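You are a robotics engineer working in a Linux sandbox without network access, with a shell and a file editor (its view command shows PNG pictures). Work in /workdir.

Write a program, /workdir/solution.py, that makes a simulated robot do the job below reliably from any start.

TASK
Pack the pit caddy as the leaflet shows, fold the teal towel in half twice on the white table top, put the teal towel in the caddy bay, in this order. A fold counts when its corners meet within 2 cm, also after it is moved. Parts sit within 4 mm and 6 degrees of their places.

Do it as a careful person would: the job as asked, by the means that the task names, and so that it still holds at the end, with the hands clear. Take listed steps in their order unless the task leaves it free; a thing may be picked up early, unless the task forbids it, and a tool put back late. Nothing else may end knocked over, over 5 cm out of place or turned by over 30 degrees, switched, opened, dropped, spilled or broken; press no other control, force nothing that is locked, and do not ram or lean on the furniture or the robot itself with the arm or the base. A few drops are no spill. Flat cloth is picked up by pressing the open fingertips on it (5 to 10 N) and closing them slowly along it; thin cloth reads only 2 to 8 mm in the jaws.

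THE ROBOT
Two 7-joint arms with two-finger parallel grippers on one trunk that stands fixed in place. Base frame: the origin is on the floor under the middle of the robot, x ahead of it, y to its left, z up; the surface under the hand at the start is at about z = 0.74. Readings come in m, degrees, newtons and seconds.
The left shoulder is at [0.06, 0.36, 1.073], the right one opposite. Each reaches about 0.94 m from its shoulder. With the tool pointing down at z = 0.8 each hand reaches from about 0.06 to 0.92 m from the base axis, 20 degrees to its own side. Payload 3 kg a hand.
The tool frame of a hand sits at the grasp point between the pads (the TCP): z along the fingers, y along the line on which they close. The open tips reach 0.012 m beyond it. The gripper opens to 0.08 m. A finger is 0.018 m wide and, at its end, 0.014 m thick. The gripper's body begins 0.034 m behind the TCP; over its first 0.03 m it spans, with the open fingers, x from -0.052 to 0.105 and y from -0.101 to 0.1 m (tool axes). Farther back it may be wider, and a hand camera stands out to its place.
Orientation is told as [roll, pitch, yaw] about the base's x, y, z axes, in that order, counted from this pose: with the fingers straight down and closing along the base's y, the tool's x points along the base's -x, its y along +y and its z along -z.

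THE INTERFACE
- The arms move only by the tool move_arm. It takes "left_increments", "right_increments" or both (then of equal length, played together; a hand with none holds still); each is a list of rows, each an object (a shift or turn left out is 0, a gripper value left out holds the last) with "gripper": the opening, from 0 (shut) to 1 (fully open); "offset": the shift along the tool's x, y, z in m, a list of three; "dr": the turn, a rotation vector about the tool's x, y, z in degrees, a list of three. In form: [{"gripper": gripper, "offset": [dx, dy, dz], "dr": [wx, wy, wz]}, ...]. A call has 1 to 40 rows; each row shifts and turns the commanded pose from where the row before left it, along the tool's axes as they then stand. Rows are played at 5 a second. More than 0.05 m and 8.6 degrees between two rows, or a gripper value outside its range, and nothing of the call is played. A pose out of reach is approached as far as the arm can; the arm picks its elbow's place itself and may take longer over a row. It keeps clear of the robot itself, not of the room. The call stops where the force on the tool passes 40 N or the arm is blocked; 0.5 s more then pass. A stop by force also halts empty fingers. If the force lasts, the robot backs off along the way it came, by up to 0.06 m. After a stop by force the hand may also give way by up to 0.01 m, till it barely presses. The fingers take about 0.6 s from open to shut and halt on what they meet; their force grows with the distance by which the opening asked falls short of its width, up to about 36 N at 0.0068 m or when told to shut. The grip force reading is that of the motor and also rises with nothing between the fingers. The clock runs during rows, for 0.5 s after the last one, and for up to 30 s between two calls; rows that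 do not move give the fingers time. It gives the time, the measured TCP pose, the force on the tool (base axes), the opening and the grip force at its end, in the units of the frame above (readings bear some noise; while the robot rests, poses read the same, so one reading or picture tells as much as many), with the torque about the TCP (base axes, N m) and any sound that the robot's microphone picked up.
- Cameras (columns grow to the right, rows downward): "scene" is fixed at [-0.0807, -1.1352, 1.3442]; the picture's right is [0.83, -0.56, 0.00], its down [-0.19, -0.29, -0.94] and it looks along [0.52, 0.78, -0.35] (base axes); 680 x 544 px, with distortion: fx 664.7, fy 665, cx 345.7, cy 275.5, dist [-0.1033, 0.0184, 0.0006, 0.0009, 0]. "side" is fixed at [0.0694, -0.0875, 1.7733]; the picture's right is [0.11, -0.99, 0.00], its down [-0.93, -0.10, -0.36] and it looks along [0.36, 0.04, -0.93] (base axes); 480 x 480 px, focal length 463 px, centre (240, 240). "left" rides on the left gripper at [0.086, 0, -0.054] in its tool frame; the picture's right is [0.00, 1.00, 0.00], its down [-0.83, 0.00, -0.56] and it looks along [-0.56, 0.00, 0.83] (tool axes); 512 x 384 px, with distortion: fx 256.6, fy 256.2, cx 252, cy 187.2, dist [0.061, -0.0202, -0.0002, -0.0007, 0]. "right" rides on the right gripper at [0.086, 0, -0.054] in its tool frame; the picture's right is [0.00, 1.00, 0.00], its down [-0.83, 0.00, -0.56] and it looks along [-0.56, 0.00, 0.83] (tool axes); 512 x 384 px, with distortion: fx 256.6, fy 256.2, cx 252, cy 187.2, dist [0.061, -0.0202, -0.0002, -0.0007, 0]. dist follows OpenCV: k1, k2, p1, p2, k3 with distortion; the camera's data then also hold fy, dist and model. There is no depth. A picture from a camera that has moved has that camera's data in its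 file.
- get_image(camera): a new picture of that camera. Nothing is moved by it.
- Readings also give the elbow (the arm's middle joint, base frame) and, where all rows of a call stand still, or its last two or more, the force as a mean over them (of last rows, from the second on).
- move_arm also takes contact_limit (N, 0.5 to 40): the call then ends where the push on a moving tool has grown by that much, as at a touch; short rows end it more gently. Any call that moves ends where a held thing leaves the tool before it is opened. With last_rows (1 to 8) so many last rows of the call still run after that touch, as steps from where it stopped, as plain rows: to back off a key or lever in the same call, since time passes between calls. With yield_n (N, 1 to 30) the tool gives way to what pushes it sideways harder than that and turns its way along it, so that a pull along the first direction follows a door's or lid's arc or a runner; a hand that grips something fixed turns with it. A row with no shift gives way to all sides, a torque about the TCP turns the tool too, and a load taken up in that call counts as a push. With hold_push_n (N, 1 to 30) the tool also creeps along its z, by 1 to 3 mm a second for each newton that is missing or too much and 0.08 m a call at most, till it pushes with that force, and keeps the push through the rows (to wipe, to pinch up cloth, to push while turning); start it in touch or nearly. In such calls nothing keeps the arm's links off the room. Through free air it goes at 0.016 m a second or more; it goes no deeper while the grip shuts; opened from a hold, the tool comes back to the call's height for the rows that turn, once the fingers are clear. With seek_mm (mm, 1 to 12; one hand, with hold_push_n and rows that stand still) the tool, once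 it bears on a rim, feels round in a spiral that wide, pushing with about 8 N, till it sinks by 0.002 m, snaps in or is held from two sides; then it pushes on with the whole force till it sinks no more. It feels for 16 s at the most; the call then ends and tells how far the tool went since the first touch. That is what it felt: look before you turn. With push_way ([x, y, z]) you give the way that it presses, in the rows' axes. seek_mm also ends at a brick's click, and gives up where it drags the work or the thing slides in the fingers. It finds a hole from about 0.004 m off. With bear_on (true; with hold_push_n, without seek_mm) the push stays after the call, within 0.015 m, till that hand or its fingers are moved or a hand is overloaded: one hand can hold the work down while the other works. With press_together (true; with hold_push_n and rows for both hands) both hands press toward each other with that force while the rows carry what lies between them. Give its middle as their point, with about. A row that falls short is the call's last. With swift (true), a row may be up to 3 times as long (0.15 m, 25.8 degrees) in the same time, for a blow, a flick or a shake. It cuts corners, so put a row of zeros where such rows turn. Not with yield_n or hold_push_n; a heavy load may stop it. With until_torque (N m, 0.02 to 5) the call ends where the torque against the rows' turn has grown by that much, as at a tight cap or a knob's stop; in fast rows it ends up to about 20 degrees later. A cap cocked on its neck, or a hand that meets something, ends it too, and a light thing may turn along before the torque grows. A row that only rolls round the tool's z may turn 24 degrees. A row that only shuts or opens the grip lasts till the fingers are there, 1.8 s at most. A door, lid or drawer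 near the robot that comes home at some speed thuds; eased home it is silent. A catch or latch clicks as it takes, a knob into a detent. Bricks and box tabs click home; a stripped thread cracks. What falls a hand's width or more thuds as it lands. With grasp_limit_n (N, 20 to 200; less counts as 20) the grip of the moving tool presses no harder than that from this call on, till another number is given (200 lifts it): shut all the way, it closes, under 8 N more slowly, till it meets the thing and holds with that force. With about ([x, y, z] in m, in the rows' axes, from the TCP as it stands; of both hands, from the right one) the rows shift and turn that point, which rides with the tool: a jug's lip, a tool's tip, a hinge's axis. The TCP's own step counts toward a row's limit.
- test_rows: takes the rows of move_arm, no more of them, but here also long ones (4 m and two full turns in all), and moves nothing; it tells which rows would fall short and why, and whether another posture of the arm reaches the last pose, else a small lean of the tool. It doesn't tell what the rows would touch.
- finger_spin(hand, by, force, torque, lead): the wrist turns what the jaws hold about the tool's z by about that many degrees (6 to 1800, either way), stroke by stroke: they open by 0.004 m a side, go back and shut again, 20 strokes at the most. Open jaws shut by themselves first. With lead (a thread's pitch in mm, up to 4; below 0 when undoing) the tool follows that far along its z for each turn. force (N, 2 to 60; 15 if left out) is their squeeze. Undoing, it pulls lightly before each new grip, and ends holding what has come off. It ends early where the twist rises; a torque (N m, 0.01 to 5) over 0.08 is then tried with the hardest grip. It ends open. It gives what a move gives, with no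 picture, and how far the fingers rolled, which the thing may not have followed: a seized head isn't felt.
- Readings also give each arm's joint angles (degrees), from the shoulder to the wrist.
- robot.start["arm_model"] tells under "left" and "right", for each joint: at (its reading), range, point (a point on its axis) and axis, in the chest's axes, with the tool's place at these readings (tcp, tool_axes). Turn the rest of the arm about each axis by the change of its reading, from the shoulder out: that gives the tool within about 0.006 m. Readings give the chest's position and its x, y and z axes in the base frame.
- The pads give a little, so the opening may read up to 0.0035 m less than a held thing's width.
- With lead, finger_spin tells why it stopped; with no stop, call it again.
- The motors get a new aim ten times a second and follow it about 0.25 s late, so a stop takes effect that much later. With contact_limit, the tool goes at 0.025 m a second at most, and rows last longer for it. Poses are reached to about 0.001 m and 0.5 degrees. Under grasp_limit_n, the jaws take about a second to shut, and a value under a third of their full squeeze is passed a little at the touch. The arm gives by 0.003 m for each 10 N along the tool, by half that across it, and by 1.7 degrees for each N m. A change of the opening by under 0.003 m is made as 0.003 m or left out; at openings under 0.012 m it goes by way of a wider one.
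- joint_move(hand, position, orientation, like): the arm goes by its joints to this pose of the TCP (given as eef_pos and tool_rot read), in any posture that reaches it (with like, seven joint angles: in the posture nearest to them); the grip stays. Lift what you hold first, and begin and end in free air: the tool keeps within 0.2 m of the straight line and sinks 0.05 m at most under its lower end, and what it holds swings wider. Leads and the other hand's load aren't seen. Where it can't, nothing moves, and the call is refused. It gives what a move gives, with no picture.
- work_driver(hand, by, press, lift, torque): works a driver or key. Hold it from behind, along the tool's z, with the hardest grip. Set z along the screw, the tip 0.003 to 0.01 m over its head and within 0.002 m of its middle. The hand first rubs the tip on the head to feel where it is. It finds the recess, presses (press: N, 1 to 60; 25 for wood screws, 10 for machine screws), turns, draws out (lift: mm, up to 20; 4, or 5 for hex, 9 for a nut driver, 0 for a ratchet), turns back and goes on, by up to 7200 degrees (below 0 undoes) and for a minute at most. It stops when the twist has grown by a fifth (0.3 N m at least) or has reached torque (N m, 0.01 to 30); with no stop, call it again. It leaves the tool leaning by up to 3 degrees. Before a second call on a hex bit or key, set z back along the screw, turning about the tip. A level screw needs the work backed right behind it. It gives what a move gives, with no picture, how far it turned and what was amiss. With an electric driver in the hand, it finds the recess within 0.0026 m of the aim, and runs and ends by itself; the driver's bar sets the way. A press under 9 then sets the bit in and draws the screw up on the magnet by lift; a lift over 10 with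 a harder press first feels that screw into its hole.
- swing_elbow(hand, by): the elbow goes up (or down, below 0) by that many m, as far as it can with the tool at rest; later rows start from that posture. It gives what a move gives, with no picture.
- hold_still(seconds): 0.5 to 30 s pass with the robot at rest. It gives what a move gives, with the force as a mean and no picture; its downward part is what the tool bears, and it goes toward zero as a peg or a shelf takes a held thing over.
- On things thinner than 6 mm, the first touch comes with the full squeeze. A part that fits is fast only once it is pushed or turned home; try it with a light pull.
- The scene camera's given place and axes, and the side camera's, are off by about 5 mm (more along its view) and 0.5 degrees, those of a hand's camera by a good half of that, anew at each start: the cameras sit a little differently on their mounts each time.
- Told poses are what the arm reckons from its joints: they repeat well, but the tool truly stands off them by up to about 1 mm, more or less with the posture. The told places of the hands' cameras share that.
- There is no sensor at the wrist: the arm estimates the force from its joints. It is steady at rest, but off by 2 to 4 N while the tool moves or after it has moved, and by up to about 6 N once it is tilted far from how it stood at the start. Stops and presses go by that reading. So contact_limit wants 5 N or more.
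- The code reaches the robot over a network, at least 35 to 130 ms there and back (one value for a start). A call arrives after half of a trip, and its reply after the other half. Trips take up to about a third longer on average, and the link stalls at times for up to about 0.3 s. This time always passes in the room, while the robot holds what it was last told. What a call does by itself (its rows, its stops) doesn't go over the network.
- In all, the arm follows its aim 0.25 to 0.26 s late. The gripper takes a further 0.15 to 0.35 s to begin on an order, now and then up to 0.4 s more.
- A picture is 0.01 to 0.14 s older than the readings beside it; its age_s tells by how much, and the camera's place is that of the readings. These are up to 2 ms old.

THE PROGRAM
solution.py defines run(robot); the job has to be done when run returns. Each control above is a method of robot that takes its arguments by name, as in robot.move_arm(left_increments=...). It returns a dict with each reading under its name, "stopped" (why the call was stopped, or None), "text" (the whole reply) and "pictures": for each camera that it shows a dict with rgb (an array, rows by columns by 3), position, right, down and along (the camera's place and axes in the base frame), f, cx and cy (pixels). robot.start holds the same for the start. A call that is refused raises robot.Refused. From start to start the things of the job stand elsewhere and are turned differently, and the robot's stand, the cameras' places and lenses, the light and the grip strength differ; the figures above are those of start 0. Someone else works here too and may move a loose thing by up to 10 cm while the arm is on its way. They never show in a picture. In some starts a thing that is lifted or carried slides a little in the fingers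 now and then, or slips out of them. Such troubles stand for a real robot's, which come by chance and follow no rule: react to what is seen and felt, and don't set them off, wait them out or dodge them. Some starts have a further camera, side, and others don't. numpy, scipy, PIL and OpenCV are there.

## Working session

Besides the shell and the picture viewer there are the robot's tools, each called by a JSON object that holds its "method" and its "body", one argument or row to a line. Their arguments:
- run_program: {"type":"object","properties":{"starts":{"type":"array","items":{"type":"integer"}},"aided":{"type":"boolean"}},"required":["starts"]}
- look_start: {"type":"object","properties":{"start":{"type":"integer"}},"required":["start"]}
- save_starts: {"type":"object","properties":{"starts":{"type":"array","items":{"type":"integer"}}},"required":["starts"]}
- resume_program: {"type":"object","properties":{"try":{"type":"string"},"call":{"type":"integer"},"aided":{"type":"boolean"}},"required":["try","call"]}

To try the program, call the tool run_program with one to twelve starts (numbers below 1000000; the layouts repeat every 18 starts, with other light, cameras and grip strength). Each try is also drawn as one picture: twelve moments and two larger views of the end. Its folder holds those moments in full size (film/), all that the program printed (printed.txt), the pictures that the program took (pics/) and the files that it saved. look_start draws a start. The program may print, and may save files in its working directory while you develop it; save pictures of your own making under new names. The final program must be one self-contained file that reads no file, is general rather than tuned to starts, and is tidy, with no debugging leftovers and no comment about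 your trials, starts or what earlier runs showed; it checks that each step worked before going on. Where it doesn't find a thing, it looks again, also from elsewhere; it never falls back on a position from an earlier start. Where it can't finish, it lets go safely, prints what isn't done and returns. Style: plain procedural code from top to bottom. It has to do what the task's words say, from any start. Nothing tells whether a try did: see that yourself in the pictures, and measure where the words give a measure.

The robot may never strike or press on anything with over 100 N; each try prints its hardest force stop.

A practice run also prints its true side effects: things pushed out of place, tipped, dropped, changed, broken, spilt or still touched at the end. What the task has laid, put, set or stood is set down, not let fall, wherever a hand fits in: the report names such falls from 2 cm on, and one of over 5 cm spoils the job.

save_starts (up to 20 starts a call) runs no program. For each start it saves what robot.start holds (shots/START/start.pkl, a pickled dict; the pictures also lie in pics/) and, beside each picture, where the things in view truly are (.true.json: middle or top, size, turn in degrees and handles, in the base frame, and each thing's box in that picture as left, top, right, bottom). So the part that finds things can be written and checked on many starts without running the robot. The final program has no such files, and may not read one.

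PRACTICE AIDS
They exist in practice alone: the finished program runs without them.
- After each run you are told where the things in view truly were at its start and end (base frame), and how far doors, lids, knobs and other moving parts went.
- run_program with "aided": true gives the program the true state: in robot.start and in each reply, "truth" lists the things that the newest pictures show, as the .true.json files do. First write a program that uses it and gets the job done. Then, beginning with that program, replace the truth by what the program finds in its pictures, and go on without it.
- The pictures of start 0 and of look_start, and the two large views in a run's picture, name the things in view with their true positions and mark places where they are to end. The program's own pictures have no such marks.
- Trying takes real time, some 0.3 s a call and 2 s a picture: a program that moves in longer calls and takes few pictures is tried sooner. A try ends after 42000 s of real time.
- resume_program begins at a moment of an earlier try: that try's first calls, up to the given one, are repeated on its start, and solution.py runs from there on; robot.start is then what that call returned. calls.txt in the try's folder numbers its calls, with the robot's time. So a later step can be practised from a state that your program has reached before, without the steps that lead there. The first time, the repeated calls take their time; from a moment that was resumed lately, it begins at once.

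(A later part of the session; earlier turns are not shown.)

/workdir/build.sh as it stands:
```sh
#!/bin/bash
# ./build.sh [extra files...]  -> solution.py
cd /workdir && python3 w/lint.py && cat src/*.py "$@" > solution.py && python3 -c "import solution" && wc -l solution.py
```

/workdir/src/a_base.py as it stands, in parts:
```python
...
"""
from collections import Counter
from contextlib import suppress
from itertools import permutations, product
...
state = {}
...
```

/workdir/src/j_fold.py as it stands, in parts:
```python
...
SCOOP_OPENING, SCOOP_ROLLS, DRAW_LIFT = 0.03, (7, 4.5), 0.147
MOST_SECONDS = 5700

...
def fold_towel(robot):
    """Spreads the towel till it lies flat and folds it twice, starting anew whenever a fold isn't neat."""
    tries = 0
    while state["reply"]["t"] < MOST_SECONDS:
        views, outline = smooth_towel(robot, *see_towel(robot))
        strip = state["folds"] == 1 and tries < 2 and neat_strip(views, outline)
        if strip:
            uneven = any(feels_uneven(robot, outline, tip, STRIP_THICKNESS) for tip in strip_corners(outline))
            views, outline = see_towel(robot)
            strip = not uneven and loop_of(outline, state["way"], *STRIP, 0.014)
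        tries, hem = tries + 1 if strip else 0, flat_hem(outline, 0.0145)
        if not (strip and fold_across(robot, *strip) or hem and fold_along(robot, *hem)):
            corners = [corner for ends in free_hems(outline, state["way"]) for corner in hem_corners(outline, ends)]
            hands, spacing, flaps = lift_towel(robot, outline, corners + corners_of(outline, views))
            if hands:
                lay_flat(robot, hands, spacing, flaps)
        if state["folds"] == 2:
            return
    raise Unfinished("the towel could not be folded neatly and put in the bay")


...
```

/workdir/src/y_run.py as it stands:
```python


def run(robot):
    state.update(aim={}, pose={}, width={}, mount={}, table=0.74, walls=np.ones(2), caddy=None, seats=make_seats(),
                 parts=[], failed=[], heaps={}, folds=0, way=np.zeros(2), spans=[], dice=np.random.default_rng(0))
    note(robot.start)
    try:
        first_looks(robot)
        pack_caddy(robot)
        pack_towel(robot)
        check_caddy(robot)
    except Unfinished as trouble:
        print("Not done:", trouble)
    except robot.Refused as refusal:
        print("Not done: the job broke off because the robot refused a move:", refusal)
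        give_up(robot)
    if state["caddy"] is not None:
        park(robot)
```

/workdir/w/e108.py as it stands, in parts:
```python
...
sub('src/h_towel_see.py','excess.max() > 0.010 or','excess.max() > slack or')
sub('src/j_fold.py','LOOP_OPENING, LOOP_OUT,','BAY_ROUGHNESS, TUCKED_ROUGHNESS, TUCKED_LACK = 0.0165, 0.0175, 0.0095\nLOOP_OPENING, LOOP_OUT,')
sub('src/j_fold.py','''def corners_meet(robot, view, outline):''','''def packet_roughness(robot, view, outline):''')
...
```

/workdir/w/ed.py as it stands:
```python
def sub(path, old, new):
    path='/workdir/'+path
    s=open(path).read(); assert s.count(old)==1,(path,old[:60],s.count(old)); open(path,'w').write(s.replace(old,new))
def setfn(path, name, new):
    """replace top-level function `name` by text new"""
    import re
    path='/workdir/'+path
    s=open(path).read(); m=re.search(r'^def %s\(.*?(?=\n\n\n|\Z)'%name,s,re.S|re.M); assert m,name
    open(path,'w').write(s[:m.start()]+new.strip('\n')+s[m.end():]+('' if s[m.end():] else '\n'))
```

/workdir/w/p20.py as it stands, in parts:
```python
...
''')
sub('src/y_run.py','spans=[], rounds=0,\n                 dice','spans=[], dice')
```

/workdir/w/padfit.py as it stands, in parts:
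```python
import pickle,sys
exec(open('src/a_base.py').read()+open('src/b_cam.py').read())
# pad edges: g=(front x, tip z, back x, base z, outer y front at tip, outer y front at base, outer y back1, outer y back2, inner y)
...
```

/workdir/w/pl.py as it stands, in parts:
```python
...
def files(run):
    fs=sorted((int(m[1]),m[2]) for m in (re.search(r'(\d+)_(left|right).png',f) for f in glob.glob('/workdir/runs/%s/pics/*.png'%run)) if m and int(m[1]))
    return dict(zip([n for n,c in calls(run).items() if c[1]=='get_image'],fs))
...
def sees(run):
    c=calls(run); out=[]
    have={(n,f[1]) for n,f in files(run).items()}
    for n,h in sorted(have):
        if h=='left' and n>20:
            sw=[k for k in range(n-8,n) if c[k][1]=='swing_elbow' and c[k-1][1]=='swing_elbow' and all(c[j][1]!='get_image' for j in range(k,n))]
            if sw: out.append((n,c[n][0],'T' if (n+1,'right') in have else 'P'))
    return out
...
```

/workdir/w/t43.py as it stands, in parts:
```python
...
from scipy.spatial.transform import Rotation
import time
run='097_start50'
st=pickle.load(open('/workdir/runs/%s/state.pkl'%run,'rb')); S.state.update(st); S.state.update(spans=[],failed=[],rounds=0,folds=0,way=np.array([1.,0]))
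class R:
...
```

```bash
cd /workdir/w && python3 - <<'EOF'
from ed import *
sub('src/a_base.py','from collections import Counter\n','import time\nfrom collections import Counter\n')
sub('src/j_fold.py','MOST_SECONDS = 5700','MOST_SECONDS = 13800  # No new attempt at folding is begun after this long.')
sub('src/j_fold.py','while state["reply"]["t"] < MOST_SECONDS:','while time.monotonic() - state["began"] < MOST_SECONDS:')
sub('src/y_run.py','spans=[], dice=np.random.default_rng(0))','spans=[], dice=np.random.default_rng(0),\n                 began=time.monotonic())')
EOF
sed -i 's/S.state.update(spans=\[\],/S.state.update(began=time.monotonic(),spans=[],/' t43.py; cd /workdir && ./build.sh && cp solution.py w/solution_110.py && grep -n "\btime\b" solution.py; cd w && timeout 100 python3 t43.py | tail -3
```

```text
dup []
undefined set() shadow set()
unused [] long lines 0
2535 solution.py
6:import time
892:    """Takes both hands to where they wait, one at a time if the arms are in each other's way."""
2376:    while time.monotonic() - state["began"] < MOST_SECONDS:
2522:                 began=time.monotonic())
packet_roughness 0.008 0.0
stow_towel True 0.2
252
```

{"method": "run_program", "body": {
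  "starts": [148,149,150,151,152,153,154,155,156,157]
}}

```text
start 148: the program ran to its end; ended at 2465 s after 1529 calls; force stops 0; side effects: none; picture: runs/111_start148/film.png
truly, at the start (base frame, m): white dish wheel middle [0.347, -0.02, 0.752], turned -97.0 degrees; white dish wheel middle [0.487, -0.239, 0.752], turned 129.0 degrees; white dish wheel middle [0.332, -0.153, 0.752], turned -160.0 degrees; white dish wheel middle [0.64, -0.014, 0.752], turned -97.0 degrees; red oil bottle middle [0.31, -0.278, 0.784], turned -51.0 degrees; yellow oil bottle middle [0.508, -0.072, 0.784], turned -110.0 degrees; green oil bottle middle [0.584, -0.165, 0.784], turned 45.0 degrees; purple oil bottle middle [0.422, -0.038, 0.784], turned -125.0 degrees; short race pack middle [0.51, -0.151, 0.788], turned -51.0 degrees; short race pack middle [0.611, -0.101, 0.788], turned -67.0 degrees; teal towel middle [0.688, -0.259, 0.761], its own corners [[0.653, -0.229, 0.745], [0.602, -0.322, 0.741], [0.797, -0.298, 0.741], [0.754, -0.135, 0.741]], 24% lying open; white table top top [0.6, -0.25, 0.74], turned -90.0 degrees; caddy bay top [0.408, 0.18, 0.744], turned -90.0 degrees; pit caddy middle [0.46, 0.18, 0.799], turned -90.0 degrees; yellow club t-shirt middle [0.475, -0.608, 0.776], its own corners (two of the hem, then the upper outer ends) [[0.396, -0.607, 0.742], [0.468, -0.597, 0.742], [0.522, -0.7, 0.741], [0.42, -0.525, 0.741]], the middle of its top edge [0.556, -0.62, 0.745], 19% lying open
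truly, at the end (base frame, m): white dish wheel middle [0.553, 0.27, 0.756], turned -56.0 degrees; white dish wheel middle [0.553, 0.27, 0.806], turned -70.0 degrees; white dish wheel middle [0.554, 0.27, 0.781], turned 151.0 degrees; white dish wheel middle [0.553, 0.27, 0.831], turned 34.0 degrees; red oil bottle middle [0.527, 0.21, 0.788], turned -110.0 degrees; yellow oil bottle middle [0.579, 0.21, 0.788], turned -169.0 degrees; green oil bottle middle [0.528, 0.08, 0.788], turned 74.0 degrees; purple oil bottle middle [0.58, 0.08, 0.788], turned -154.0 degrees; short race pack middle [0.554, 0.124, 0.792], turned -90.0 degrees; short race pack middle [0.553, 0.166, 0.792], turned -90.0 degrees; teal towel middle [0.408, 0.185, 0.748], its own corners [[0.466, 0.089, 0.745], [0.47, 0.095, 0.745], [0.477, 0.09, 0.759], [0.473, 0.089, 0.749]], 25% lying open; white table top top [0.6, -0.25, 0.74], turned -90.0 degrees; caddy bay top [0.408, 0.181, 0.744], turned -90.0 degrees; yellow club t-shirt middle [0.475, -0.608, 0.776], its own corners (two of the hem, then the upper outer ends) [[0.396, -0.607, 0.742], [0.468, -0.597, 0.742], [0.522, -0.7, 0.741], [0.42, -0.525, 0.741]], the middle of its top edge [0.556, -0.62, 0.745], 19% lying open; pit caddy middle [0.46, 0.181, 0.799], turned -90.0 degrees

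start 149: the program ran to its end; ended at 1284 s after 881 calls; force stops 0; side effects: none; picture: runs/111_start149/film.png
truly, at the start (base frame, m): white dish wheel middle [0.367, -0.01, 0.752], turned 130.0 degrees; white dish wheel middle [0.511, -0.107, 0.752], turned 11.0 degrees; white dish wheel middle [0.484, -0.005, 0.752], turned -86.0 degrees; white dish wheel middle [0.61, -0.01, 0.752], turned -99.0 degrees; red oil bottle middle [0.33, -0.081, 0.784], turned -6.0 degrees; yellow oil bottle middle [0.411, -0.24, 0.784], turned -91.0 degrees; green oil bottle middle [0.385, -0.092, 0.784], turned 16.0 degrees; purple oil bottle middle [0.41, -0.149, 0.784], turned -67.0 degrees; short race pack middle [0.598, -0.155, 0.788], turned -149.0 degrees; short race pack middle [0.639, -0.088, 0.788], turned -100.0 degrees; teal towel middle [0.742, -0.288, 0.76], its own corners [[0.724, -0.264, 0.749], [0.643, -0.312, 0.741], [0.836, -0.367, 0.741], [0.815, -0.204, 0.742]], 23% lying open; white table top top [0.6, -0.25, 0.74], turned -90.0 degrees; caddy bay top [0.408, 0.18, 0.744], turned -90.0 degrees; leaflet middle [0.805, 0.113, 0.873], turned -91.0 degrees; pit caddy middle [0.46, 0.18, 0.799], turned -90.0 degrees; yellow club t-shirt middle [0.475, -0.608, 0.776], its own corners (two of the hem, then the upper outer ends) [[0.396, -0.608, 0.742], [0.467, -0.597, 0.742], [0.522, -0.7, 0.741], [0.42, -0.525, 0.741]], the middle of its top edge [0.556, -0.62, 0.745], 19% lying open
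truly, at the end (base frame, m): white dish wheel middle [0.553, 0.271, 0.806], turned 130.0 degrees; white dish wheel middle [0.553, 0.271, 0.781], turned 2.0 degrees; white dish wheel middle [0.554, 0.272, 0.756], turned -75.0 degrees; white dish wheel middle [0.553, 0.272, 0.831], turned -68.0 degrees; red oil bottle middle [0.527, 0.211, 0.788], turned -78.0 degrees; yellow oil bottle middle [0.579, 0.211, 0.788], turned -149.0 degrees; green oil bottle middle [0.528, 0.081, 0.788], turned 45.0 degrees; purple oil bottle middle [0.579, 0.082, 0.788], turned -97.0 degrees; short race pack middle [0.553, 0.125, 0.792], turned 90.0 degrees; short race pack middle [0.554, 0.167, 0.792], turned -90.0 degrees; teal towel middle [0.408, 0.185, 0.748], its own corners [[0.473, 0.088, 0.746], [0.472, 0.09, 0.748], [0.472, 0.095, 0.745], [0.463, 0.087, 0.747]], 26% lying open; white table top top [0.6, -0.25, 0.74], turned -90.0 degrees; caddy bay top [0.407, 0.183, 0.744], turned -90.0 degrees; yellow club t-shirt middle [0.475, -0.608, 0.776], its own corners (two of the hem, then the upper outer ends) [[0.396, -0.608, 0.742], [0.467, -0.597, 0.742], [0.522, -0.7, 0.741], [0.42, -0.525, 0.741]], the middle of its top edge [0.556, -0.62, 0.745], 19% lying open; pit caddy middle [0.459, 0.183, 0.799], turned -90.0 degrees

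start 150: the program ran to its end; ended at 3249 s after 1858 calls; force stops 1, the hardest at 40 N; side effects: none; picture: runs/111_start150/film.png
truly, at the start (base frame, m): white dish wheel middle [0.278, 0.251, 0.752], turned -173.0 degrees; white dish wheel middle [0.381, 0.017, 0.752], turned -110.0 degrees; white dish wheel middle [0.485, 0.247, 0.752], turned -66.0 degrees; white dish wheel middle [0.587, 0.241, 0.752], turned 130.0 degrees; red oil bottle middle [0.556, 0.166, 0.784], turned -55.0 degrees; yellow oil bottle middle [0.313, 0.175, 0.784], turned -91.0 degrees; green oil bottle middle [0.271, 0.078, 0.784], turned -43.0 degrees; purple oil bottle middle [0.408, 0.255, 0.784], turned 175.0 degrees; short race pack middle [0.418, 0.138, 0.788], turned 116.0 degrees; short race pack middle [0.495, 0.117, 0.788], turned 79.0 degrees; teal towel middle [0.688, 0.024, 0.763], its own corners [[0.676, 0.066, 0.75], [0.6, -0.009, 0.741], [0.793, -0.041, 0.741], [0.768, 0.109, 0.749]], 22% lying open; white table top top [0.55, 0.0, 0.74], turned -90.0 degrees; caddy bay top [0.358, 0.43, 0.744], turned -90.0 degrees; pit caddy middle [0.41, 0.43, 0.799], turned -90.0 degrees; leaflet middle [0.759, 0.371, 0.873], turned -88.0 degrees
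truly, at the end (base frame, m): white dish wheel middle [0.504, 0.515, 0.831], turned 131.0 degrees; white dish wheel middle [0.503, 0.516, 0.756], turned 177.0 degrees; white dish wheel middle [0.504, 0.515, 0.781], turned -67.0 degrees; white dish wheel middle [0.504, 0.515, 0.806], turned -170.0 degrees; red oil bottle middle [0.478, 0.456, 0.788], turned 3.0 degrees; yellow oil bottle middle [0.529, 0.455, 0.788], turned -151.0 degrees; green oil bottle middle [0.476, 0.326, 0.788], turned -63.0 degrees; purple oil bottle middle [0.528, 0.325, 0.788], turned 144.0 degrees; short race pack middle [0.503, 0.412, 0.792], turned 90.0 degrees; short race pack middle [0.503, 0.37, 0.792], turned 90.0 degrees; teal towel middle [0.357, 0.43, 0.748], its own corners [[0.296, 0.332, 0.752], [0.294, 0.339, 0.751], [0.297, 0.331, 0.758], [0.304, 0.328, 0.752]], 26% lying open; white table top top [0.55, 0.0, 0.74], turned -90.0 degrees; caddy bay top [0.357, 0.428, 0.744], turned -90.0 degrees; folded yellow club t-shirt middle [0.405, -0.635, 0.771], turned -89.0 degrees; pit caddy middle [0.409, 0.428, 0.799], turned -90.0 degrees; yellow club t-shirt middle [0.425, -0.358, 0.776], its own corners (two of the hem, then the upper outer ends) [[0.346, -0.357, 0.742], [0.418, -0.347, 0.742], [0.472, -0.45, 0.741], [0.37, -0.275, 0.741]], the middle of its top edge [0.506, -0.37, 0.745], 19% lying open

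start 151: the program ran to its end; ended at 1211 s after 731 calls; force stops 0; side effects: none; picture: runs/111_start151/film.png
truly, at the start (base frame, m): white dish wheel middle [0.388, -0.04, 0.752], turned -7.0 degrees; white dish wheel middle [0.509, 0.066, 0.752], turned -89.0 degrees; white dish wheel middle [0.515, 0.143, 0.752], turned -90.0 degrees; white dish wheel middle [0.645, 0.116, 0.752], turned -108.0 degrees; red oil bottle middle [0.329, 0.058, 0.784], turned -132.0 degrees; yellow oil bottle middle [0.411, 0.067, 0.784], turned -82.0 degrees; green oil bottle middle [0.318, -0.052, 0.784], turned 125.0 degrees; purple oil bottle middle [0.359, 0.16, 0.784], turned 107.0 degrees; short race pack middle [0.537, -0.004, 0.788], turned -1.0 degrees; short race pack middle [0.632, 0.034, 0.788], turned -63.0 degrees; teal towel middle [0.69, -0.136, 0.759], its own corners [[0.665, -0.106, 0.741], [0.63, -0.191, 0.741], [0.811, -0.176, 0.741], [0.748, 0.0, 0.741]], 27% lying open; white table top top [0.6, -0.1, 0.74], turned -90.0 degrees; caddy bay top [0.408, 0.33, 0.744], turned -90.0 degrees; pit caddy middle [0.46, 0.33, 0.799], turned -90.0 degrees; leaflet middle [0.798, 0.327, 0.873], turned -89.0 degrees; yellow club t-shirt middle [0.475, -0.458, 0.776], its own corners (two of the hem, then the upper outer ends) [[0.396, -0.457, 0.742], [0.468, -0.447, 0.742], [0.522, -0.55, 0.741], [0.42, -0.375, 0.741]], the middle of its top edge [0.556, -0.47, 0.745], 19% lying open
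truly, at the end (base frame, m): white dish wheel middle [0.554, 0.419, 0.781], turned -16.0 degrees; white dish wheel middle [0.553, 0.419, 0.831], turned 90.0 degrees; white dish wheel middle [0.553, 0.418, 0.806], turned 124.0 degrees; white dish wheel middle [0.553, 0.418, 0.756], turned 12.0 degrees; red oil bottle middle [0.527, 0.358, 0.788], turned -72.0 degrees; yellow oil bottle middle [0.58, 0.359, 0.788], turned -141.0 degrees; green oil bottle middle [0.528, 0.228, 0.788], turned 156.0 degrees; purple oil bottle middle [0.579, 0.229, 0.788], turned 74.0 degrees; short race pack middle [0.554, 0.314, 0.792], turned -90.0 degrees; short race pack middle [0.554, 0.272, 0.792], turned -90.0 degrees; teal towel middle [0.401, 0.334, 0.748], its own corners [[0.332, 0.241, 0.747], [0.335, 0.241, 0.746], [0.338, 0.24, 0.745], [0.334, 0.245, 0.745]], 25% lying open; white table top top [0.6, -0.1, 0.74], turned -90.0 degrees; caddy bay top [0.408, 0.33, 0.744], turned -90.0 degrees; yellow club t-shirt middle [0.475, -0.458, 0.776], its own corners (two of the hem, then the upper outer ends) [[0.396, -0.457, 0.742], [0.468, -0.447, 0.742], [0.522, -0.55, 0.741], [0.42, -0.375, 0.741]], the middle of its top edge [0.556, -0.47, 0.745], 19% lying open; pit caddy middle [0.46, 0.33, 0.799], turned -90.0 degrees; folded yellow club t-shirt middle [0.455, -0.735, 0.771], turned -89.0 degrees

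start 152: the program ran to its end; ended at 1987 s after 1209 calls; force stops 0; side effects: none; picture: runs/111_start152/film.png
truly, at the start (base frame, m): white dish wheel middle [0.461, 0.114, 0.752], turned 160.0 degrees; white dish wheel middle [0.39, 0.24, 0.752], turned -103.0 degrees; white dish wheel middle [0.491, 0.24, 0.752], turned -93.0 degrees; white dish wheel middle [0.573, 0.244, 0.752], turned -80.0 degrees; red oil bottle middle [0.275, 0.071, 0.784], turned 70.0 degrees; yellow oil bottle middle [0.546, 0.173, 0.784], turned 116.0 degrees; green oil bottle middle [0.47, 0.039, 0.784], turned -141.0 degrees; purple oil bottle middle [0.388, 0.044, 0.784], turned -88.0 degrees; short race pack middle [0.538, 0.064, 0.788], turned 98.0 degrees; short race pack middle [0.593, 0.123, 0.788], turned -83.0 degrees; teal towel middle [0.65, -0.032, 0.761], its own corners [[0.611, 0.019, 0.749], [0.575, -0.091, 0.741], [0.779, -0.058, 0.741], [0.736, 0.092, 0.741]], 27% lying open; white table top top [0.55, 0.0, 0.74], turned -90.0 degrees; caddy bay top [0.358, 0.43, 0.744], turned -90.0 degrees; pit caddy middle [0.41, 0.43, 0.799], turned -90.0 degrees; yellow club t-shirt middle [0.425, -0.358, 0.776], its own corners (two of the hem, then the upper outer ends) [[0.346, -0.357, 0.742], [0.418, -0.347, 0.742], [0.472, -0.45, 0.741], [0.37, -0.275, 0.741]], the middle of its top edge [0.506, -0.37, 0.745], 19% lying open; leaflet middle [0.754, 0.418, 0.873], turned -91.0 degrees
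truly, at the end (base frame, m): white dish wheel middle [0.504, 0.518, 0.831], turned -150.0 degrees; white dish wheel middle [0.503, 0.519, 0.756], turned -103.0 degrees; white dish wheel middle [0.503, 0.518, 0.806], turned -63.0 degrees; white dish wheel middle [0.504, 0.518, 0.781], turned 19.0 degrees; red oil bottle middle [0.477, 0.459, 0.788], turned 131.0 degrees; yellow oil bottle middle [0.53, 0.459, 0.788], turned 57.0 degrees; green oil bottle middle [0.478, 0.329, 0.788], turned -112.0 degrees; purple oil bottle middle [0.53, 0.329, 0.788], turned -119.0 degrees; short race pack middle [0.504, 0.373, 0.792], turned 90.0 degrees; short race pack middle [0.504, 0.415, 0.792], turned -90.0 degrees; teal towel middle [0.361, 0.433, 0.748], its own corners [[0.427, 0.337, 0.748], [0.424, 0.337, 0.75], [0.425, 0.347, 0.745], [0.419, 0.337, 0.745]], 26% lying open; white table top top [0.55, 0.0, 0.74], turned -90.0 degrees; caddy bay top [0.358, 0.431, 0.744], turned -90.0 degrees; folded yellow club t-shirt middle [0.405, -0.635, 0.771], turned -89.0 degrees; pit caddy middle [0.41, 0.431, 0.799], turned -90.0 degrees; yellow club t-shirt middle [0.425, -0.358, 0.776], its own corners (two of the hem, then the upper outer ends) [[0.346, -0.357, 0.742], [0.418, -0.347, 0.742], [0.472, -0.45, 0.741], [0.37, -0.275, 0.741]], the middle of its top edge [0.506, -0.37, 0.745], 19% lying open

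start 153: the program ran to its end; ended at 1262 s after 829 calls; force stops 0; side effects: none; picture: runs/111_start153/film.png
truly, at the start (base frame, m): white dish wheel middle [0.271, 0.147, 0.752], turned -86.0 degrees; white dish wheel middle [0.394, 0.13, 0.752], turned -109.0 degrees; white dish wheel middle [0.595, 0.062, 0.752], turned -1.0 degrees; white dish wheel middle [0.485, 0.068, 0.752], turned -14.0 degrees; red oil bottle middle [0.324, 0.05, 0.784], turned 107.0 degrees; yellow oil bottle middle [0.343, -0.082, 0.784], turned -135.0 degrees; green oil bottle middle [0.599, 0.227, 0.784], turned -31.0 degrees; purple oil bottle middle [0.398, 0.052, 0.784], turned -70.0 degrees; short race pack middle [0.519, -0.044, 0.788], turned -52.0 degrees; short race pack middle [0.424, -0.026, 0.788], turned -128.0 degrees; teal towel middle [0.687, -0.143, 0.761], its own corners [[0.659, -0.113, 0.741], [0.605, -0.196, 0.743], [0.79, -0.18, 0.741], [0.752, -0.027, 0.754]], 25% lying open; white table top top [0.55, -0.1, 0.74], turned -90.0 degrees; caddy bay top [0.358, 0.33, 0.744], turned -90.0 degrees; pit caddy middle [0.41, 0.33, 0.799], turned -90.0 degrees; leaflet middle [0.736, 0.327, 0.873], turned -90.0 degrees; yellow club t-shirt middle [0.425, -0.458, 0.776], its own corners (two of the hem, then the upper outer ends) [[0.346, -0.458, 0.742], [0.417, -0.447, 0.742], [0.472, -0.55, 0.741], [0.37, -0.375, 0.741]], the middle of its top edge [0.506, -0.47, 0.745], 19% lying open
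truly, at the end (base frame, m): white dish wheel middle [0.502, 0.417, 0.831], turned 129.0 degrees; white dish wheel middle [0.501, 0.417, 0.806], turned 111.0 degrees; white dish wheel middle [0.501, 0.417, 0.781], turned 159.0 degrees; white dish wheel middle [0.502, 0.418, 0.756], turned -144.0 degrees; red oil bottle middle [0.475, 0.357, 0.788], turned 32.0 degrees; yellow oil bottle middle [0.528, 0.358, 0.788], turned -92.0 degrees; green oil bottle middle [0.476, 0.228, 0.788], turned -2.0 degrees; purple oil bottle middle [0.528, 0.227, 0.788], turned -106.0 degrees; short race pack middle [0.502, 0.272, 0.792], turned -90.0 degrees; short race pack middle [0.502, 0.314, 0.792], turned -90.0 degrees; teal towel middle [0.353, 0.33, 0.748], its own corners [[0.289, 0.236, 0.75], [0.289, 0.24, 0.745], [0.284, 0.237, 0.757], [0.289, 0.235, 0.757]], 27% lying open; white table top top [0.55, -0.1, 0.74], turned -90.0 degrees; caddy bay top [0.356, 0.329, 0.744], turned -90.0 degrees; yellow club t-shirt middle [0.425, -0.458, 0.776], its own corners (two of the hem, then the upper outer ends) [[0.346, -0.458, 0.742], [0.417, -0.447, 0.742], [0.472, -0.55, 0.741], [0.37, -0.375, 0.741]], the middle of its top edge [0.506, -0.47, 0.745], 19% lying open; pit caddy middle [0.408, 0.329, 0.799], turned -90.0 degrees; folded yellow club t-shirt middle [0.405, -0.735, 0.771], turned -89.0 degrees

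start 154: the program ran to its end; ended at 2192 s after 1279 calls; force stops 1, the hardest at 40 N; side effects: none; picture: runs/111_start154/film.png
truly, at the start (base frame, m): white dish wheel middle [0.326, 0.119, 0.752], turned -103.0 degrees; white dish wheel middle [0.442, -0.139, 0.752], turned 2.0 degrees; white dish wheel middle [0.556, -0.059, 0.752], turned -6.0 degrees; white dish wheel middle [0.638, 0.138, 0.752], turned -66.0 degrees; red oil bottle middle [0.482, -0.015, 0.784], turned 64.0 degrees; yellow oil bottle middle [0.456, 0.07, 0.784], turned 68.0 degrees; green oil bottle middle [0.485, 0.152, 0.784], turned -163.0 degrees; purple oil bottle middle [0.597, 0.039, 0.784], turned -42.0 degrees; short race pack middle [0.547, 0.119, 0.788], turned 170.0 degrees; short race pack middle [0.672, 0.048, 0.788], turned -74.0 degrees; teal towel middle [0.718, -0.099, 0.758], its own corners [[0.684, -0.073, 0.745], [0.609, -0.164, 0.741], [0.84, -0.164, 0.741], [0.76, -0.012, 0.743]], 29% lying open; white table top top [0.6, -0.1, 0.74], turned -90.0 degrees; caddy bay top [0.408, 0.33, 0.744], turned -90.0 degrees; leaflet middle [0.794, 0.349, 0.873], turned -90.0 degrees; pit caddy middle [0.46, 0.33, 0.799], turned -90.0 degrees; yellow club t-shirt middle [0.475, -0.458, 0.776], its own corners (two of the hem, then the upper outer ends) [[0.396, -0.458, 0.742], [0.467, -0.447, 0.742], [0.522, -0.55, 0.741], [0.42, -0.375, 0.741]], the middle of its top edge [0.556, -0.47, 0.745], 19% lying open
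truly, at the end (base frame, m): white dish wheel middle [0.554, 0.418, 0.756], turned -103.0 degrees; white dish wheel middle [0.553, 0.419, 0.781], turned 82.0 degrees; white dish wheel middle [0.553, 0.419, 0.806], turned 95.0 degrees; white dish wheel middle [0.553, 0.419, 0.831], turned 64.0 degrees; red oil bottle middle [0.528, 0.359, 0.788], turned -5.0 degrees; yellow oil bottle middle [0.58, 0.359, 0.788], turned 8.0 degrees; green oil bottle middle [0.528, 0.229, 0.788], turned -136.0 degrees; purple oil bottle middle [0.579, 0.229, 0.788], turned -63.0 degrees; short race pack middle [0.554, 0.315, 0.792], turned 90.0 degrees; short race pack middle [0.553, 0.273, 0.792], turned -90.0 degrees; teal towel middle [0.4, 0.333, 0.748], its own corners [[0.331, 0.238, 0.746], [0.345, 0.25, 0.749], [0.331, 0.248, 0.745], [0.34, 0.238, 0.745]], 26% lying open; white table top top [0.6, -0.1, 0.74], turned -90.0 degrees; caddy bay top [0.408, 0.33, 0.744], turned -90.0 degrees; yellow club t-shirt middle [0.475, -0.458, 0.776], its own corners (two of the hem, then the upper outer ends) [[0.396, -0.458, 0.742], [0.467, -0.447, 0.742], [0.522, -0.55, 0.741], [0.42, -0.375, 0.741]], the middle of its top edge [0.556, -0.47, 0.745], 19% lying open; pit caddy middle [0.46, 0.331, 0.799], turned -90.0 degrees; folded yellow club t-shirt middle [0.455, -0.735, 0.771], turned -89.0 degrees

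start 155: the program ran to its end; ended at 1208 s after 764 calls; force stops 0; side effects: none; picture: runs/111_start155/film.png
truly, at the start (base frame, m): white dish wheel middle [0.384, 0.012, 0.752], turned 94.0 degrees; white dish wheel middle [0.437, 0.091, 0.752], turned -93.0 degrees; white dish wheel middle [0.514, 0.1, 0.752], turned -94.0 degrees; white dish wheel middle [0.604, 0.095, 0.752], turned -81.0 degrees; red oil bottle middle [0.31, 0.01, 0.784], turned -149.0 degrees; yellow oil bottle middle [0.504, -0.112, 0.784], turned 153.0 degrees; green oil bottle middle [0.474, 0.025, 0.784], turned -157.0 degrees; purple oil bottle middle [0.457, -0.034, 0.784], turned 149.0 degrees; short race pack middle [0.428, -0.099, 0.788], turned 48.0 degrees; short race pack middle [0.661, 0.0, 0.788], turned 100.0 degrees; teal towel middle [0.662, -0.182, 0.76], its own corners [[0.639, -0.18, 0.743], [0.604, -0.268, 0.741], [0.761, -0.153, 0.741], [0.641, -0.078, 0.741]], 23% lying open; white table top top [0.6, -0.15, 0.74], turned -90.0 degrees; caddy bay top [0.408, 0.28, 0.744], turned -90.0 degrees; pit caddy middle [0.46, 0.28, 0.799], turned -90.0 degrees; yellow club t-shirt middle [0.475, -0.508, 0.776], its own corners (two of the hem, then the upper outer ends) [[0.396, -0.508, 0.742], [0.467, -0.497, 0.742], [0.522, -0.6, 0.741], [0.42, -0.425, 0.741]], the middle of its top edge [0.556, -0.52, 0.745], 19% lying open; leaflet middle [0.795, 0.245, 0.873], turned -89.0 degrees
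truly, at the end (base frame, m): white dish wheel middle [0.554, 0.369, 0.831], turned -55.0 degrees; white dish wheel middle [0.554, 0.369, 0.806], turned -33.0 degrees; white dish wheel middle [0.555, 0.369, 0.756], turned 126.0 degrees; white dish wheel middle [0.554, 0.369, 0.781], turned 69.0 degrees; red oil bottle middle [0.528, 0.309, 0.788], turned 141.0 degrees; yellow oil bottle middle [0.58, 0.309, 0.788], turned 93.0 degrees; green oil bottle middle [0.528, 0.179, 0.788], turned -126.0 degrees; purple oil bottle middle [0.58, 0.179, 0.788], turned 109.0 degrees; short race pack middle [0.554, 0.222, 0.792], turned 90.0 degrees; short race pack middle [0.554, 0.265, 0.792], turned 90.0 degrees; teal towel middle [0.408, 0.285, 0.747], its own corners [[0.477, 0.196, 0.745], [0.47, 0.187, 0.745], [0.467, 0.187, 0.747], [0.468, 0.187, 0.749]], 26% lying open; white table top top [0.6, -0.15, 0.74], turned -90.0 degrees; caddy bay top [0.408, 0.281, 0.744], turned -90.0 degrees; yellow club t-shirt middle [0.475, -0.508, 0.776], its own corners (two of the hem, then the upper outer ends) [[0.396, -0.508, 0.742], [0.467, -0.497, 0.742], [0.522, -0.6, 0.741], [0.42, -0.425, 0.741]], the middle of its top edge [0.556, -0.52, 0.745], 19% lying open; pit caddy middle [0.46, 0.281, 0.799], turned -90.0 degrees; folded yellow club t-shirt middle [0.455, -0.785, 0.771], turned -89.0 degrees

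start 156: the program ran to its end; ended at 4306 s after 2601 calls; force stops 2, the hardest at 58 N; side effects: none; picture: runs/111_start156/film.png
truly, at the start (base frame, m): white dish wheel middle [0.276, 0.047, 0.752], turned 35.0 degrees; white dish wheel middle [0.362, -0.075, 0.752], turned 121.0 degrees; white dish wheel middle [0.446, 0.041, 0.752], turned -4.0 degrees; white dish wheel middle [0.55, 0.048, 0.752], turned -94.0 degrees; red oil bottle middle [0.302, -0.156, 0.784], turned 13.0 degrees; yellow oil bottle middle [0.452, -0.126, 0.784], turned 164.0 degrees; green oil bottle middle [0.625, 0.068, 0.784], turned -124.0 degrees; purple oil bottle middle [0.571, -0.076, 0.784], turned 77.0 degrees; short race pack middle [0.372, 0.017, 0.788], turned -133.0 degrees; short race pack middle [0.546, -0.022, 0.788], turned -104.0 degrees; teal towel middle [0.707, -0.195, 0.759], its own corners [[0.666, -0.142, 0.741], [0.6, -0.239, 0.741], [0.827, -0.268, 0.741], [0.763, -0.109, 0.741]], 26% lying open; white table top top [0.55, -0.2, 0.74], turned -90.0 degrees; caddy bay top [0.358, 0.23, 0.744], turned -90.0 degrees; pit caddy middle [0.41, 0.23, 0.799], turned -90.0 degrees; leaflet middle [0.767, 0.206, 0.873], turned -90.0 degrees
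truly, at the end (base frame, m): white dish wheel middle [0.51, 0.319, 0.756], turned 153.0 degrees; white dish wheel middle [0.51, 0.319, 0.831], turned 31.0 degrees; white dish wheel middle [0.509, 0.318, 0.806], turned 1.0 degrees; white dish wheel middle [0.51, 0.319, 0.781], turned -13.0 degrees; red oil bottle middle [0.483, 0.259, 0.788], turned -47.0 degrees; yellow oil bottle middle [0.535, 0.259, 0.788], turned 105.0 degrees; green oil bottle middle [0.482, 0.129, 0.788], turned -96.0 degrees; purple oil bottle middle [0.534, 0.129, 0.788], turned 46.0 degrees; short race pack middle [0.509, 0.215, 0.792], turned -91.0 degrees; short race pack middle [0.508, 0.173, 0.792], turned -90.0 degrees; teal towel middle [0.365, 0.235, 0.748], its own corners [[0.432, 0.14, 0.754], [0.431, 0.141, 0.747], [0.429, 0.14, 0.746], [0.427, 0.143, 0.745]], 26% lying open; white table top top [0.55, -0.2, 0.74], turned -90.0 degrees; caddy bay top [0.363, 0.232, 0.744], turned -90.0 degrees; yellow club t-shirt middle [0.425, -0.558, 0.776], its own corners (two of the hem, then the upper outer ends) [[0.346, -0.557, 0.742], [0.418, -0.547, 0.742], [0.472, -0.65, 0.741], [0.37, -0.475, 0.741]], the middle of its top edge [0.506, -0.57, 0.745], 19% lying open; pit caddy middle [0.415, 0.232, 0.799], turned -90.0 degrees; folded yellow club t-shirt middle [0.405, -0.835, 0.771], turned -89.0 degrees

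start 157: the program ran to its end; ended at 1114 s after 709 calls; force stops 0; side effects: none; picture: runs/111_start157/film.png
truly, at the start (base frame, m): white dish wheel middle [0.347, 0.102, 0.752], turned 83.0 degrees; white dish wheel middle [0.499, -0.07, 0.752], turned -137.0 degrees; white dish wheel middle [0.452, 0.082, 0.752], turned -88.0 degrees; white dish wheel middle [0.701, 0.001, 0.752], turned -88.0 degrees; red oil bottle middle [0.273, 0.106, 0.784], turned -170.0 degrees; yellow oil bottle middle [0.319, -0.052, 0.784], turned -67.0 degrees; green oil bottle middle [0.444, 0.013, 0.784], turned 94.0 degrees; purple oil bottle middle [0.574, -0.142, 0.784], turned 41.0 degrees; short race pack middle [0.381, 0.034, 0.788], turned 73.0 degrees; short race pack middle [0.581, 0.016, 0.788], turned -76.0 degrees; teal towel middle [0.726, -0.171, 0.758], its own corners [[0.7, -0.144, 0.741], [0.669, -0.226, 0.741], [0.841, -0.203, 0.741], [0.796, -0.043, 0.741]], 25% lying open; white table top top [0.6, -0.15, 0.74], turned -90.0 degrees; caddy bay top [0.408, 0.28, 0.744], turned -90.0 degrees; pit caddy middle [0.46, 0.28, 0.799], turned -90.0 degrees; leaflet middle [0.786, 0.27, 0.873], turned -94.0 degrees; yellow club t-shirt middle [0.475, -0.508, 0.776], its own corners (two of the hem, then the upper outer ends) [[0.396, -0.507, 0.742], [0.468, -0.497, 0.742], [0.522, -0.6, 0.741], [0.42, -0.425, 0.741]], the middle of its top edge [0.556, -0.52, 0.745], 19% lying open
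truly, at the end (base frame, m): white dish wheel middle [0.551, 0.368, 0.806], turned -167.0 degrees; white dish wheel middle [0.551, 0.369, 0.756], turned -87.0 degrees; white dish wheel middle [0.551, 0.369, 0.781], turned -36.0 degrees; white dish wheel middle [0.551, 0.368, 0.831], turned -158.0 degrees; red oil bottle middle [0.525, 0.308, 0.788], turned 121.0 degrees; yellow oil bottle middle [0.577, 0.309, 0.788], turned -127.0 degrees; green oil bottle middle [0.526, 0.179, 0.788], turned 128.0 degrees; purple oil bottle middle [0.579, 0.179, 0.788], turned 11.0 degrees; short race pack middle [0.551, 0.264, 0.792], turned 90.0 degrees; short race pack middle [0.552, 0.222, 0.792], turned -90.0 degrees; teal towel middle [0.406, 0.279, 0.747], its own corners [[0.467, 0.182, 0.752], [0.466, 0.18, 0.751], [0.471, 0.182, 0.748], [0.468, 0.187, 0.747]], 27% lying open; white table top top [0.6, -0.15, 0.74], turned -90.0 degrees; caddy bay top [0.406, 0.28, 0.744], turned -90.0 degrees; yellow club t-shirt middle [0.475, -0.508, 0.776], its own corners (two of the hem, then the upper outer ends) [[0.396, -0.507, 0.742], [0.468, -0.497, 0.742], [0.522, -0.6, 0.741], [0.42, -0.425, 0.741]], the middle of its top edge [0.556, -0.52, 0.745], 19% lying open; pit caddy middle [0.458, 0.28, 0.799], turned -90.0 degrees; folded yellow club t-shirt middle [0.455, -0.785, 0.771], turned -89.0 degrees
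```

```bash
cd /workdir && cat > w/final_check.py <<'EOF'
import numpy as np, cv2
# caddy, wheels x4, red, yellow, green, purple, packs x2 (mm), towel corners
D={148:((460,181),[(553,270),(553,270),(554,270),(553,270)],(527,210),(579,210),(528,80),(580,80),(553,166),(554,124),[[466,89,745],[470,95,745],[477,90,759],[473,89,749]]),
149:((459,183),[(553,271),(553,271),(554,272),(553,272)],(527,211),(579,211),(528,81),(579,82),(554,167),(553,125),[[473,88,746],[472,90,748],[472,95,745],[463,87,747]]),
150:((409,428),[(504,515),(503,516),(504,515),(504,515)],(478,456),(529,455),(476,326),(528,325),(503,412),(503,370),[[296,332,752],[294,339,751],[297,331,758],[304,328,752]]),
151:((460,330),[(554,419),(553,419),(553,418),(553,418)],(527,358),(580,359),(528,228),(579,229),(554,314),(554,272),[[332,241,747],[335,241,746],[338,240,745],[334,245,745]]),
152:((410,431),[(504,518),(503,519),(503,518),(504,518)],(477,459),(530,459),(478,329),(530,329),(504,415),(504,373),[[427,337,748],[424,337,750],[425,347,745],[419,337,745]]),
153:((408,329),[(502,417),(501,417),(501,417),(502,418)],(475,357),(528,358),(476,228),(528,227),(502,314),(502,272),[[289,236,750],[289,240,745],[284,237,757],[289,235,757]]),
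154:((460,331),[(554,418),(553,419),(553,419),(553,419)],(528,359),(580,359),(528,229),(579,229),(554,315),(553,273),[[331,238,746],[345,250,749],[331,248,745],[340,238,745]]),
155:((460,281),[(554,369),(554,369),(555,369),(554,369)],(528,309),(580,309),(528,179),(580,179),(554,265),(554,222),[[477,196,745],[470,187,745],[467,187,747],[468,187,749]]),
156:((415,232),[(510,319),(510,319),(509,318),(510,319)],(483,259),(535,259),(482,129),(534,129),(509,215),(508,173),[[432,140,754],[431,141,747],[429,140,746],[427,143,745]]),
157:((458,280),[(551,368),(551,369),(551,369),(551,368)],(525,308),(577,309),(526,179),(579,179),(551,264),(552,222),[[467,182,752],[466,180,751],[471,182,748],[468,187,747]])}
seats=np.array([(94,88)]*4+[(68,28),(120,28),(68,-102),(120,-102),(94,-16),(94,-58)])
for s,(c,w,*r,t) in D.items():
    P=np.array(list(w)+r)-c; t=np.array(t)
    print(s,'worst part %.1f mm'%np.linalg.norm(P-seats,axis=1).max(),'worst corner gap %.1f mm'%np.linalg.norm(t[:,None]-t,axis=2).max(),'corners in bay',(abs(t[:,:2]-c-[-52,0])<[92,124]).all(), repr(open('runs/111_start%d/printed.txt'%s).read()[:200]) if __import__('os').path.exists('runs/111_start%d/printed.txt'%s) else 'no print')
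EOF
python3 w/final_check.py; ls runs/111_start156 runs/111_start156/film; cmp solution.py w/solution_110.py && echo same; grep -n "print(\|open(\|truth\|pickle" solution.py; grep -n "#" solution.py | cut -c1-170
```

```text
148 worst part 1.4 mm worst corner gap 17.8 mm corners in bay True ''
149 worst part 1.4 mm worst corner gap 12.2 mm corners in bay True ''
150 worst part 1.4 mm worst corner gap 14.9 mm corners in bay True ''
151 worst part 1.4 mm worst corner gap 6.4 mm corners in bay True ''
152 worst part 1.4 mm worst corner gap 11.7 mm corners in bay True ''
153 worst part 1.0 mm worst corner gap 13.3 mm corners in bay True ''
154 worst part 1.0 mm worst corner gap 18.7 mm corners in bay True ''
155 worst part 1.0 mm worst corner gap 13.6 mm corners in bay True ''
156 worst part 2.0 mm worst corner gap 10.7 mm corners in bay True ''
157 worst part 1.4 mm worst corner gap 8.3 mm corners in bay True ''
runs/111_start156:
calls.txt
film
film.png
pics
printed.txt
solution.py

runs/111_start156/film:
00_0s.png
01_77s.png
02_211s.png
03_414s.png
04_701s.png
05_1067s.png
06_1462s.png
07_2223s.png
08_2602s.png
09_3037s.png
10_3733s.png
11_4306s.png
same
2530:        print("Not done:", trouble)
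2532:        print("Not done: the job broke off because the robot refused a move:", refusal)
28:# ---------------------------------------------------------------- geometry
84:# ---------------------------------------------------------------- cameras
215:# Edges of a finger's dark pad with the gripper open: from, to, and the way to the lighter side.
273:# ---------------------------------------------------------------- moving
486:# ---------------------------------------------------------------- the things and their shapes
586:# ---------------------------------------------------------------- finding the rigid things
869:# ---------------------------------------------------------------- looking round
873:ROOM = np.array([0.46, 0.30])  # The hands stay this near to the caddy ahead and to the left, where walls stand.
1000:# ---------------------------------------------------------------- packing the caddy
1002:# Where a part is held, counted from its foot: when it stands, to stand it up, and where else it may be to shift it.
1004:# The hand's pitch for packing. A wheel is held aslant, so that the post passes beside the hand.
1406:# ---------------------------------------------------------------- seeing the towel
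1701:# ---------------------------------------------------------------- handling the towel
1704:FLAP = 0.038  # A hem is scooped up with one fingertip beside it and the other one this far in.
1706:STROKE_ROLL = 1.2  # A stroking hand leans by this much, so that its outer finger only skims the cloth.
1708:MOST_ASKEW = 105  # The line between the hands may turn this far before the arms cross.
1898:# Hanging cloth is laid along a course: how far the hands have travelled, and how high the fingertips are.
1899:# A frame tells where: the place at which the hands' middle ends, the heading square to the line between
1900:# the hands, and the lead, which is 1 if they travel along that heading and -1 if against it.
2155:# ---------------------------------------------------------------- folding the towel
2156:# Each fold is made by lifting the towel along its fold line, so that the halves hang side by side,
2157:# and sweeping it down on the table with the fold leading.
2159:# The towel after each fold: its size along the fold and across it, its thickness, and how rough its corners may be.
2167:MOST_SECONDS = 13800  # No new attempt at folding is begun after this long.
2394:# ---------------------------------------------------------------- putting the towel away
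```

View /workdir/runs/111_start156/film.png

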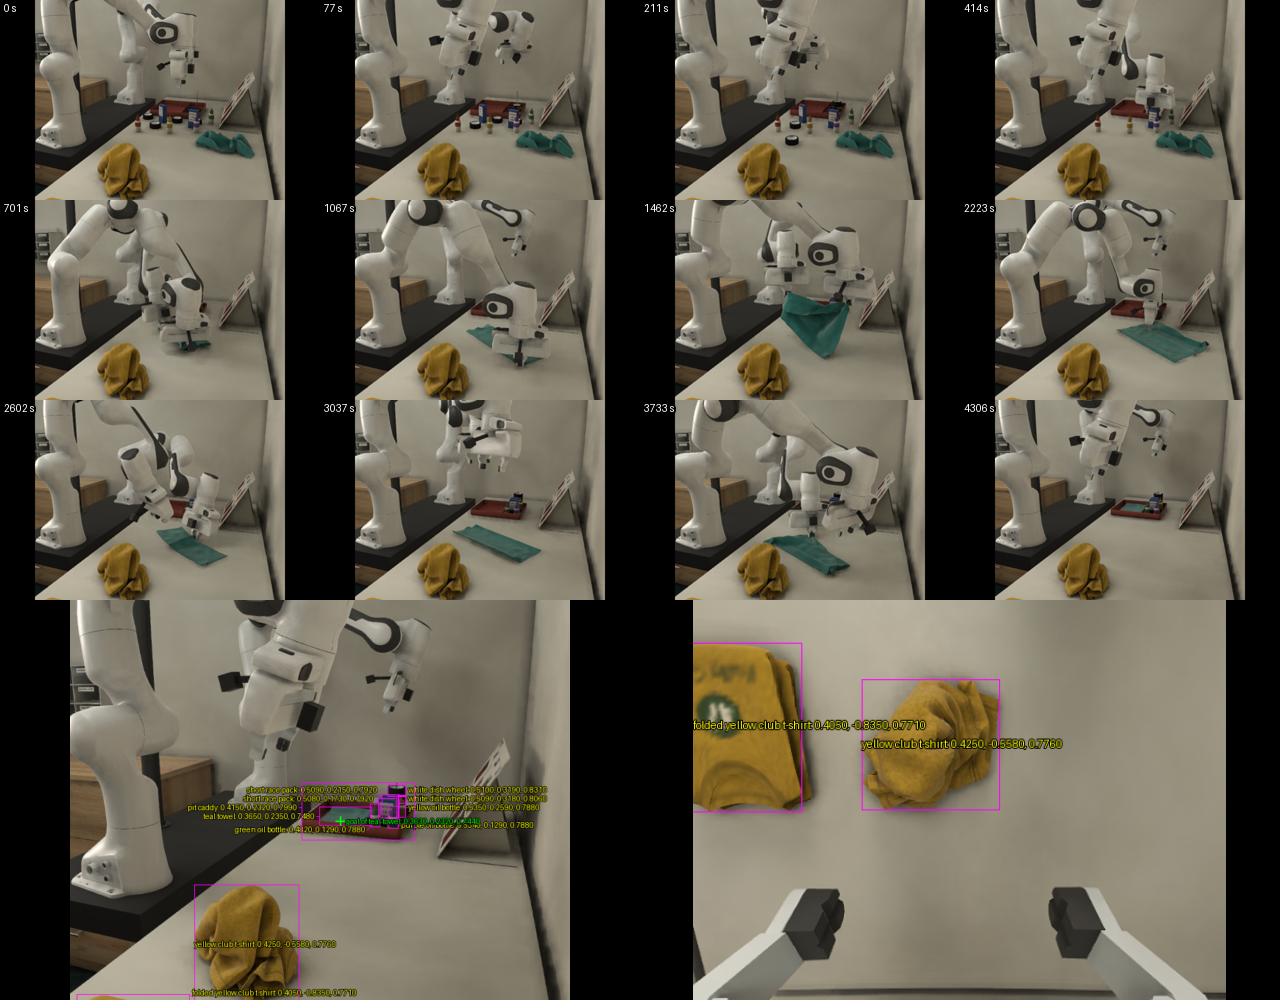

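```bash
cd /workdir/w && python3 - <<'EOF'
from pl import *
ims=[]
for s in range(148,158):
    run='111_start%d'%s; ss=sees(run); n=[x for x in ss if x[2]=='P'][-1][0]
    im=cv2.resize(cv2.imread('/workdir/runs/%s/pics/%03d_%s.png'%(run,*files(run)[n])),(384,288)); cv2.putText(im,str(s),(5,22),0,.7,(0,0,255),2); ims.append(im)
    print(s,''.join(k if k=='P' else '.' for _,_,k in ss))
ims+=[ims[0]*0]*2
cv2.imwrite('ends_111.png',np.vstack([np.hstack(ims[i:i+4]) for i in (0,4,8)]))
EOF
```

```text
148 ....................PP.........PPPP
149 ............PPPP
150 ..........................................PPPPP
151 .......PPPP
152 .......P..............PPPP
153 .........PPPP
154 ...........PP..........PPPP
155 ..........PPPP
156 .....................................P............PPPPP...........PPPP
157 .......PPPP
```

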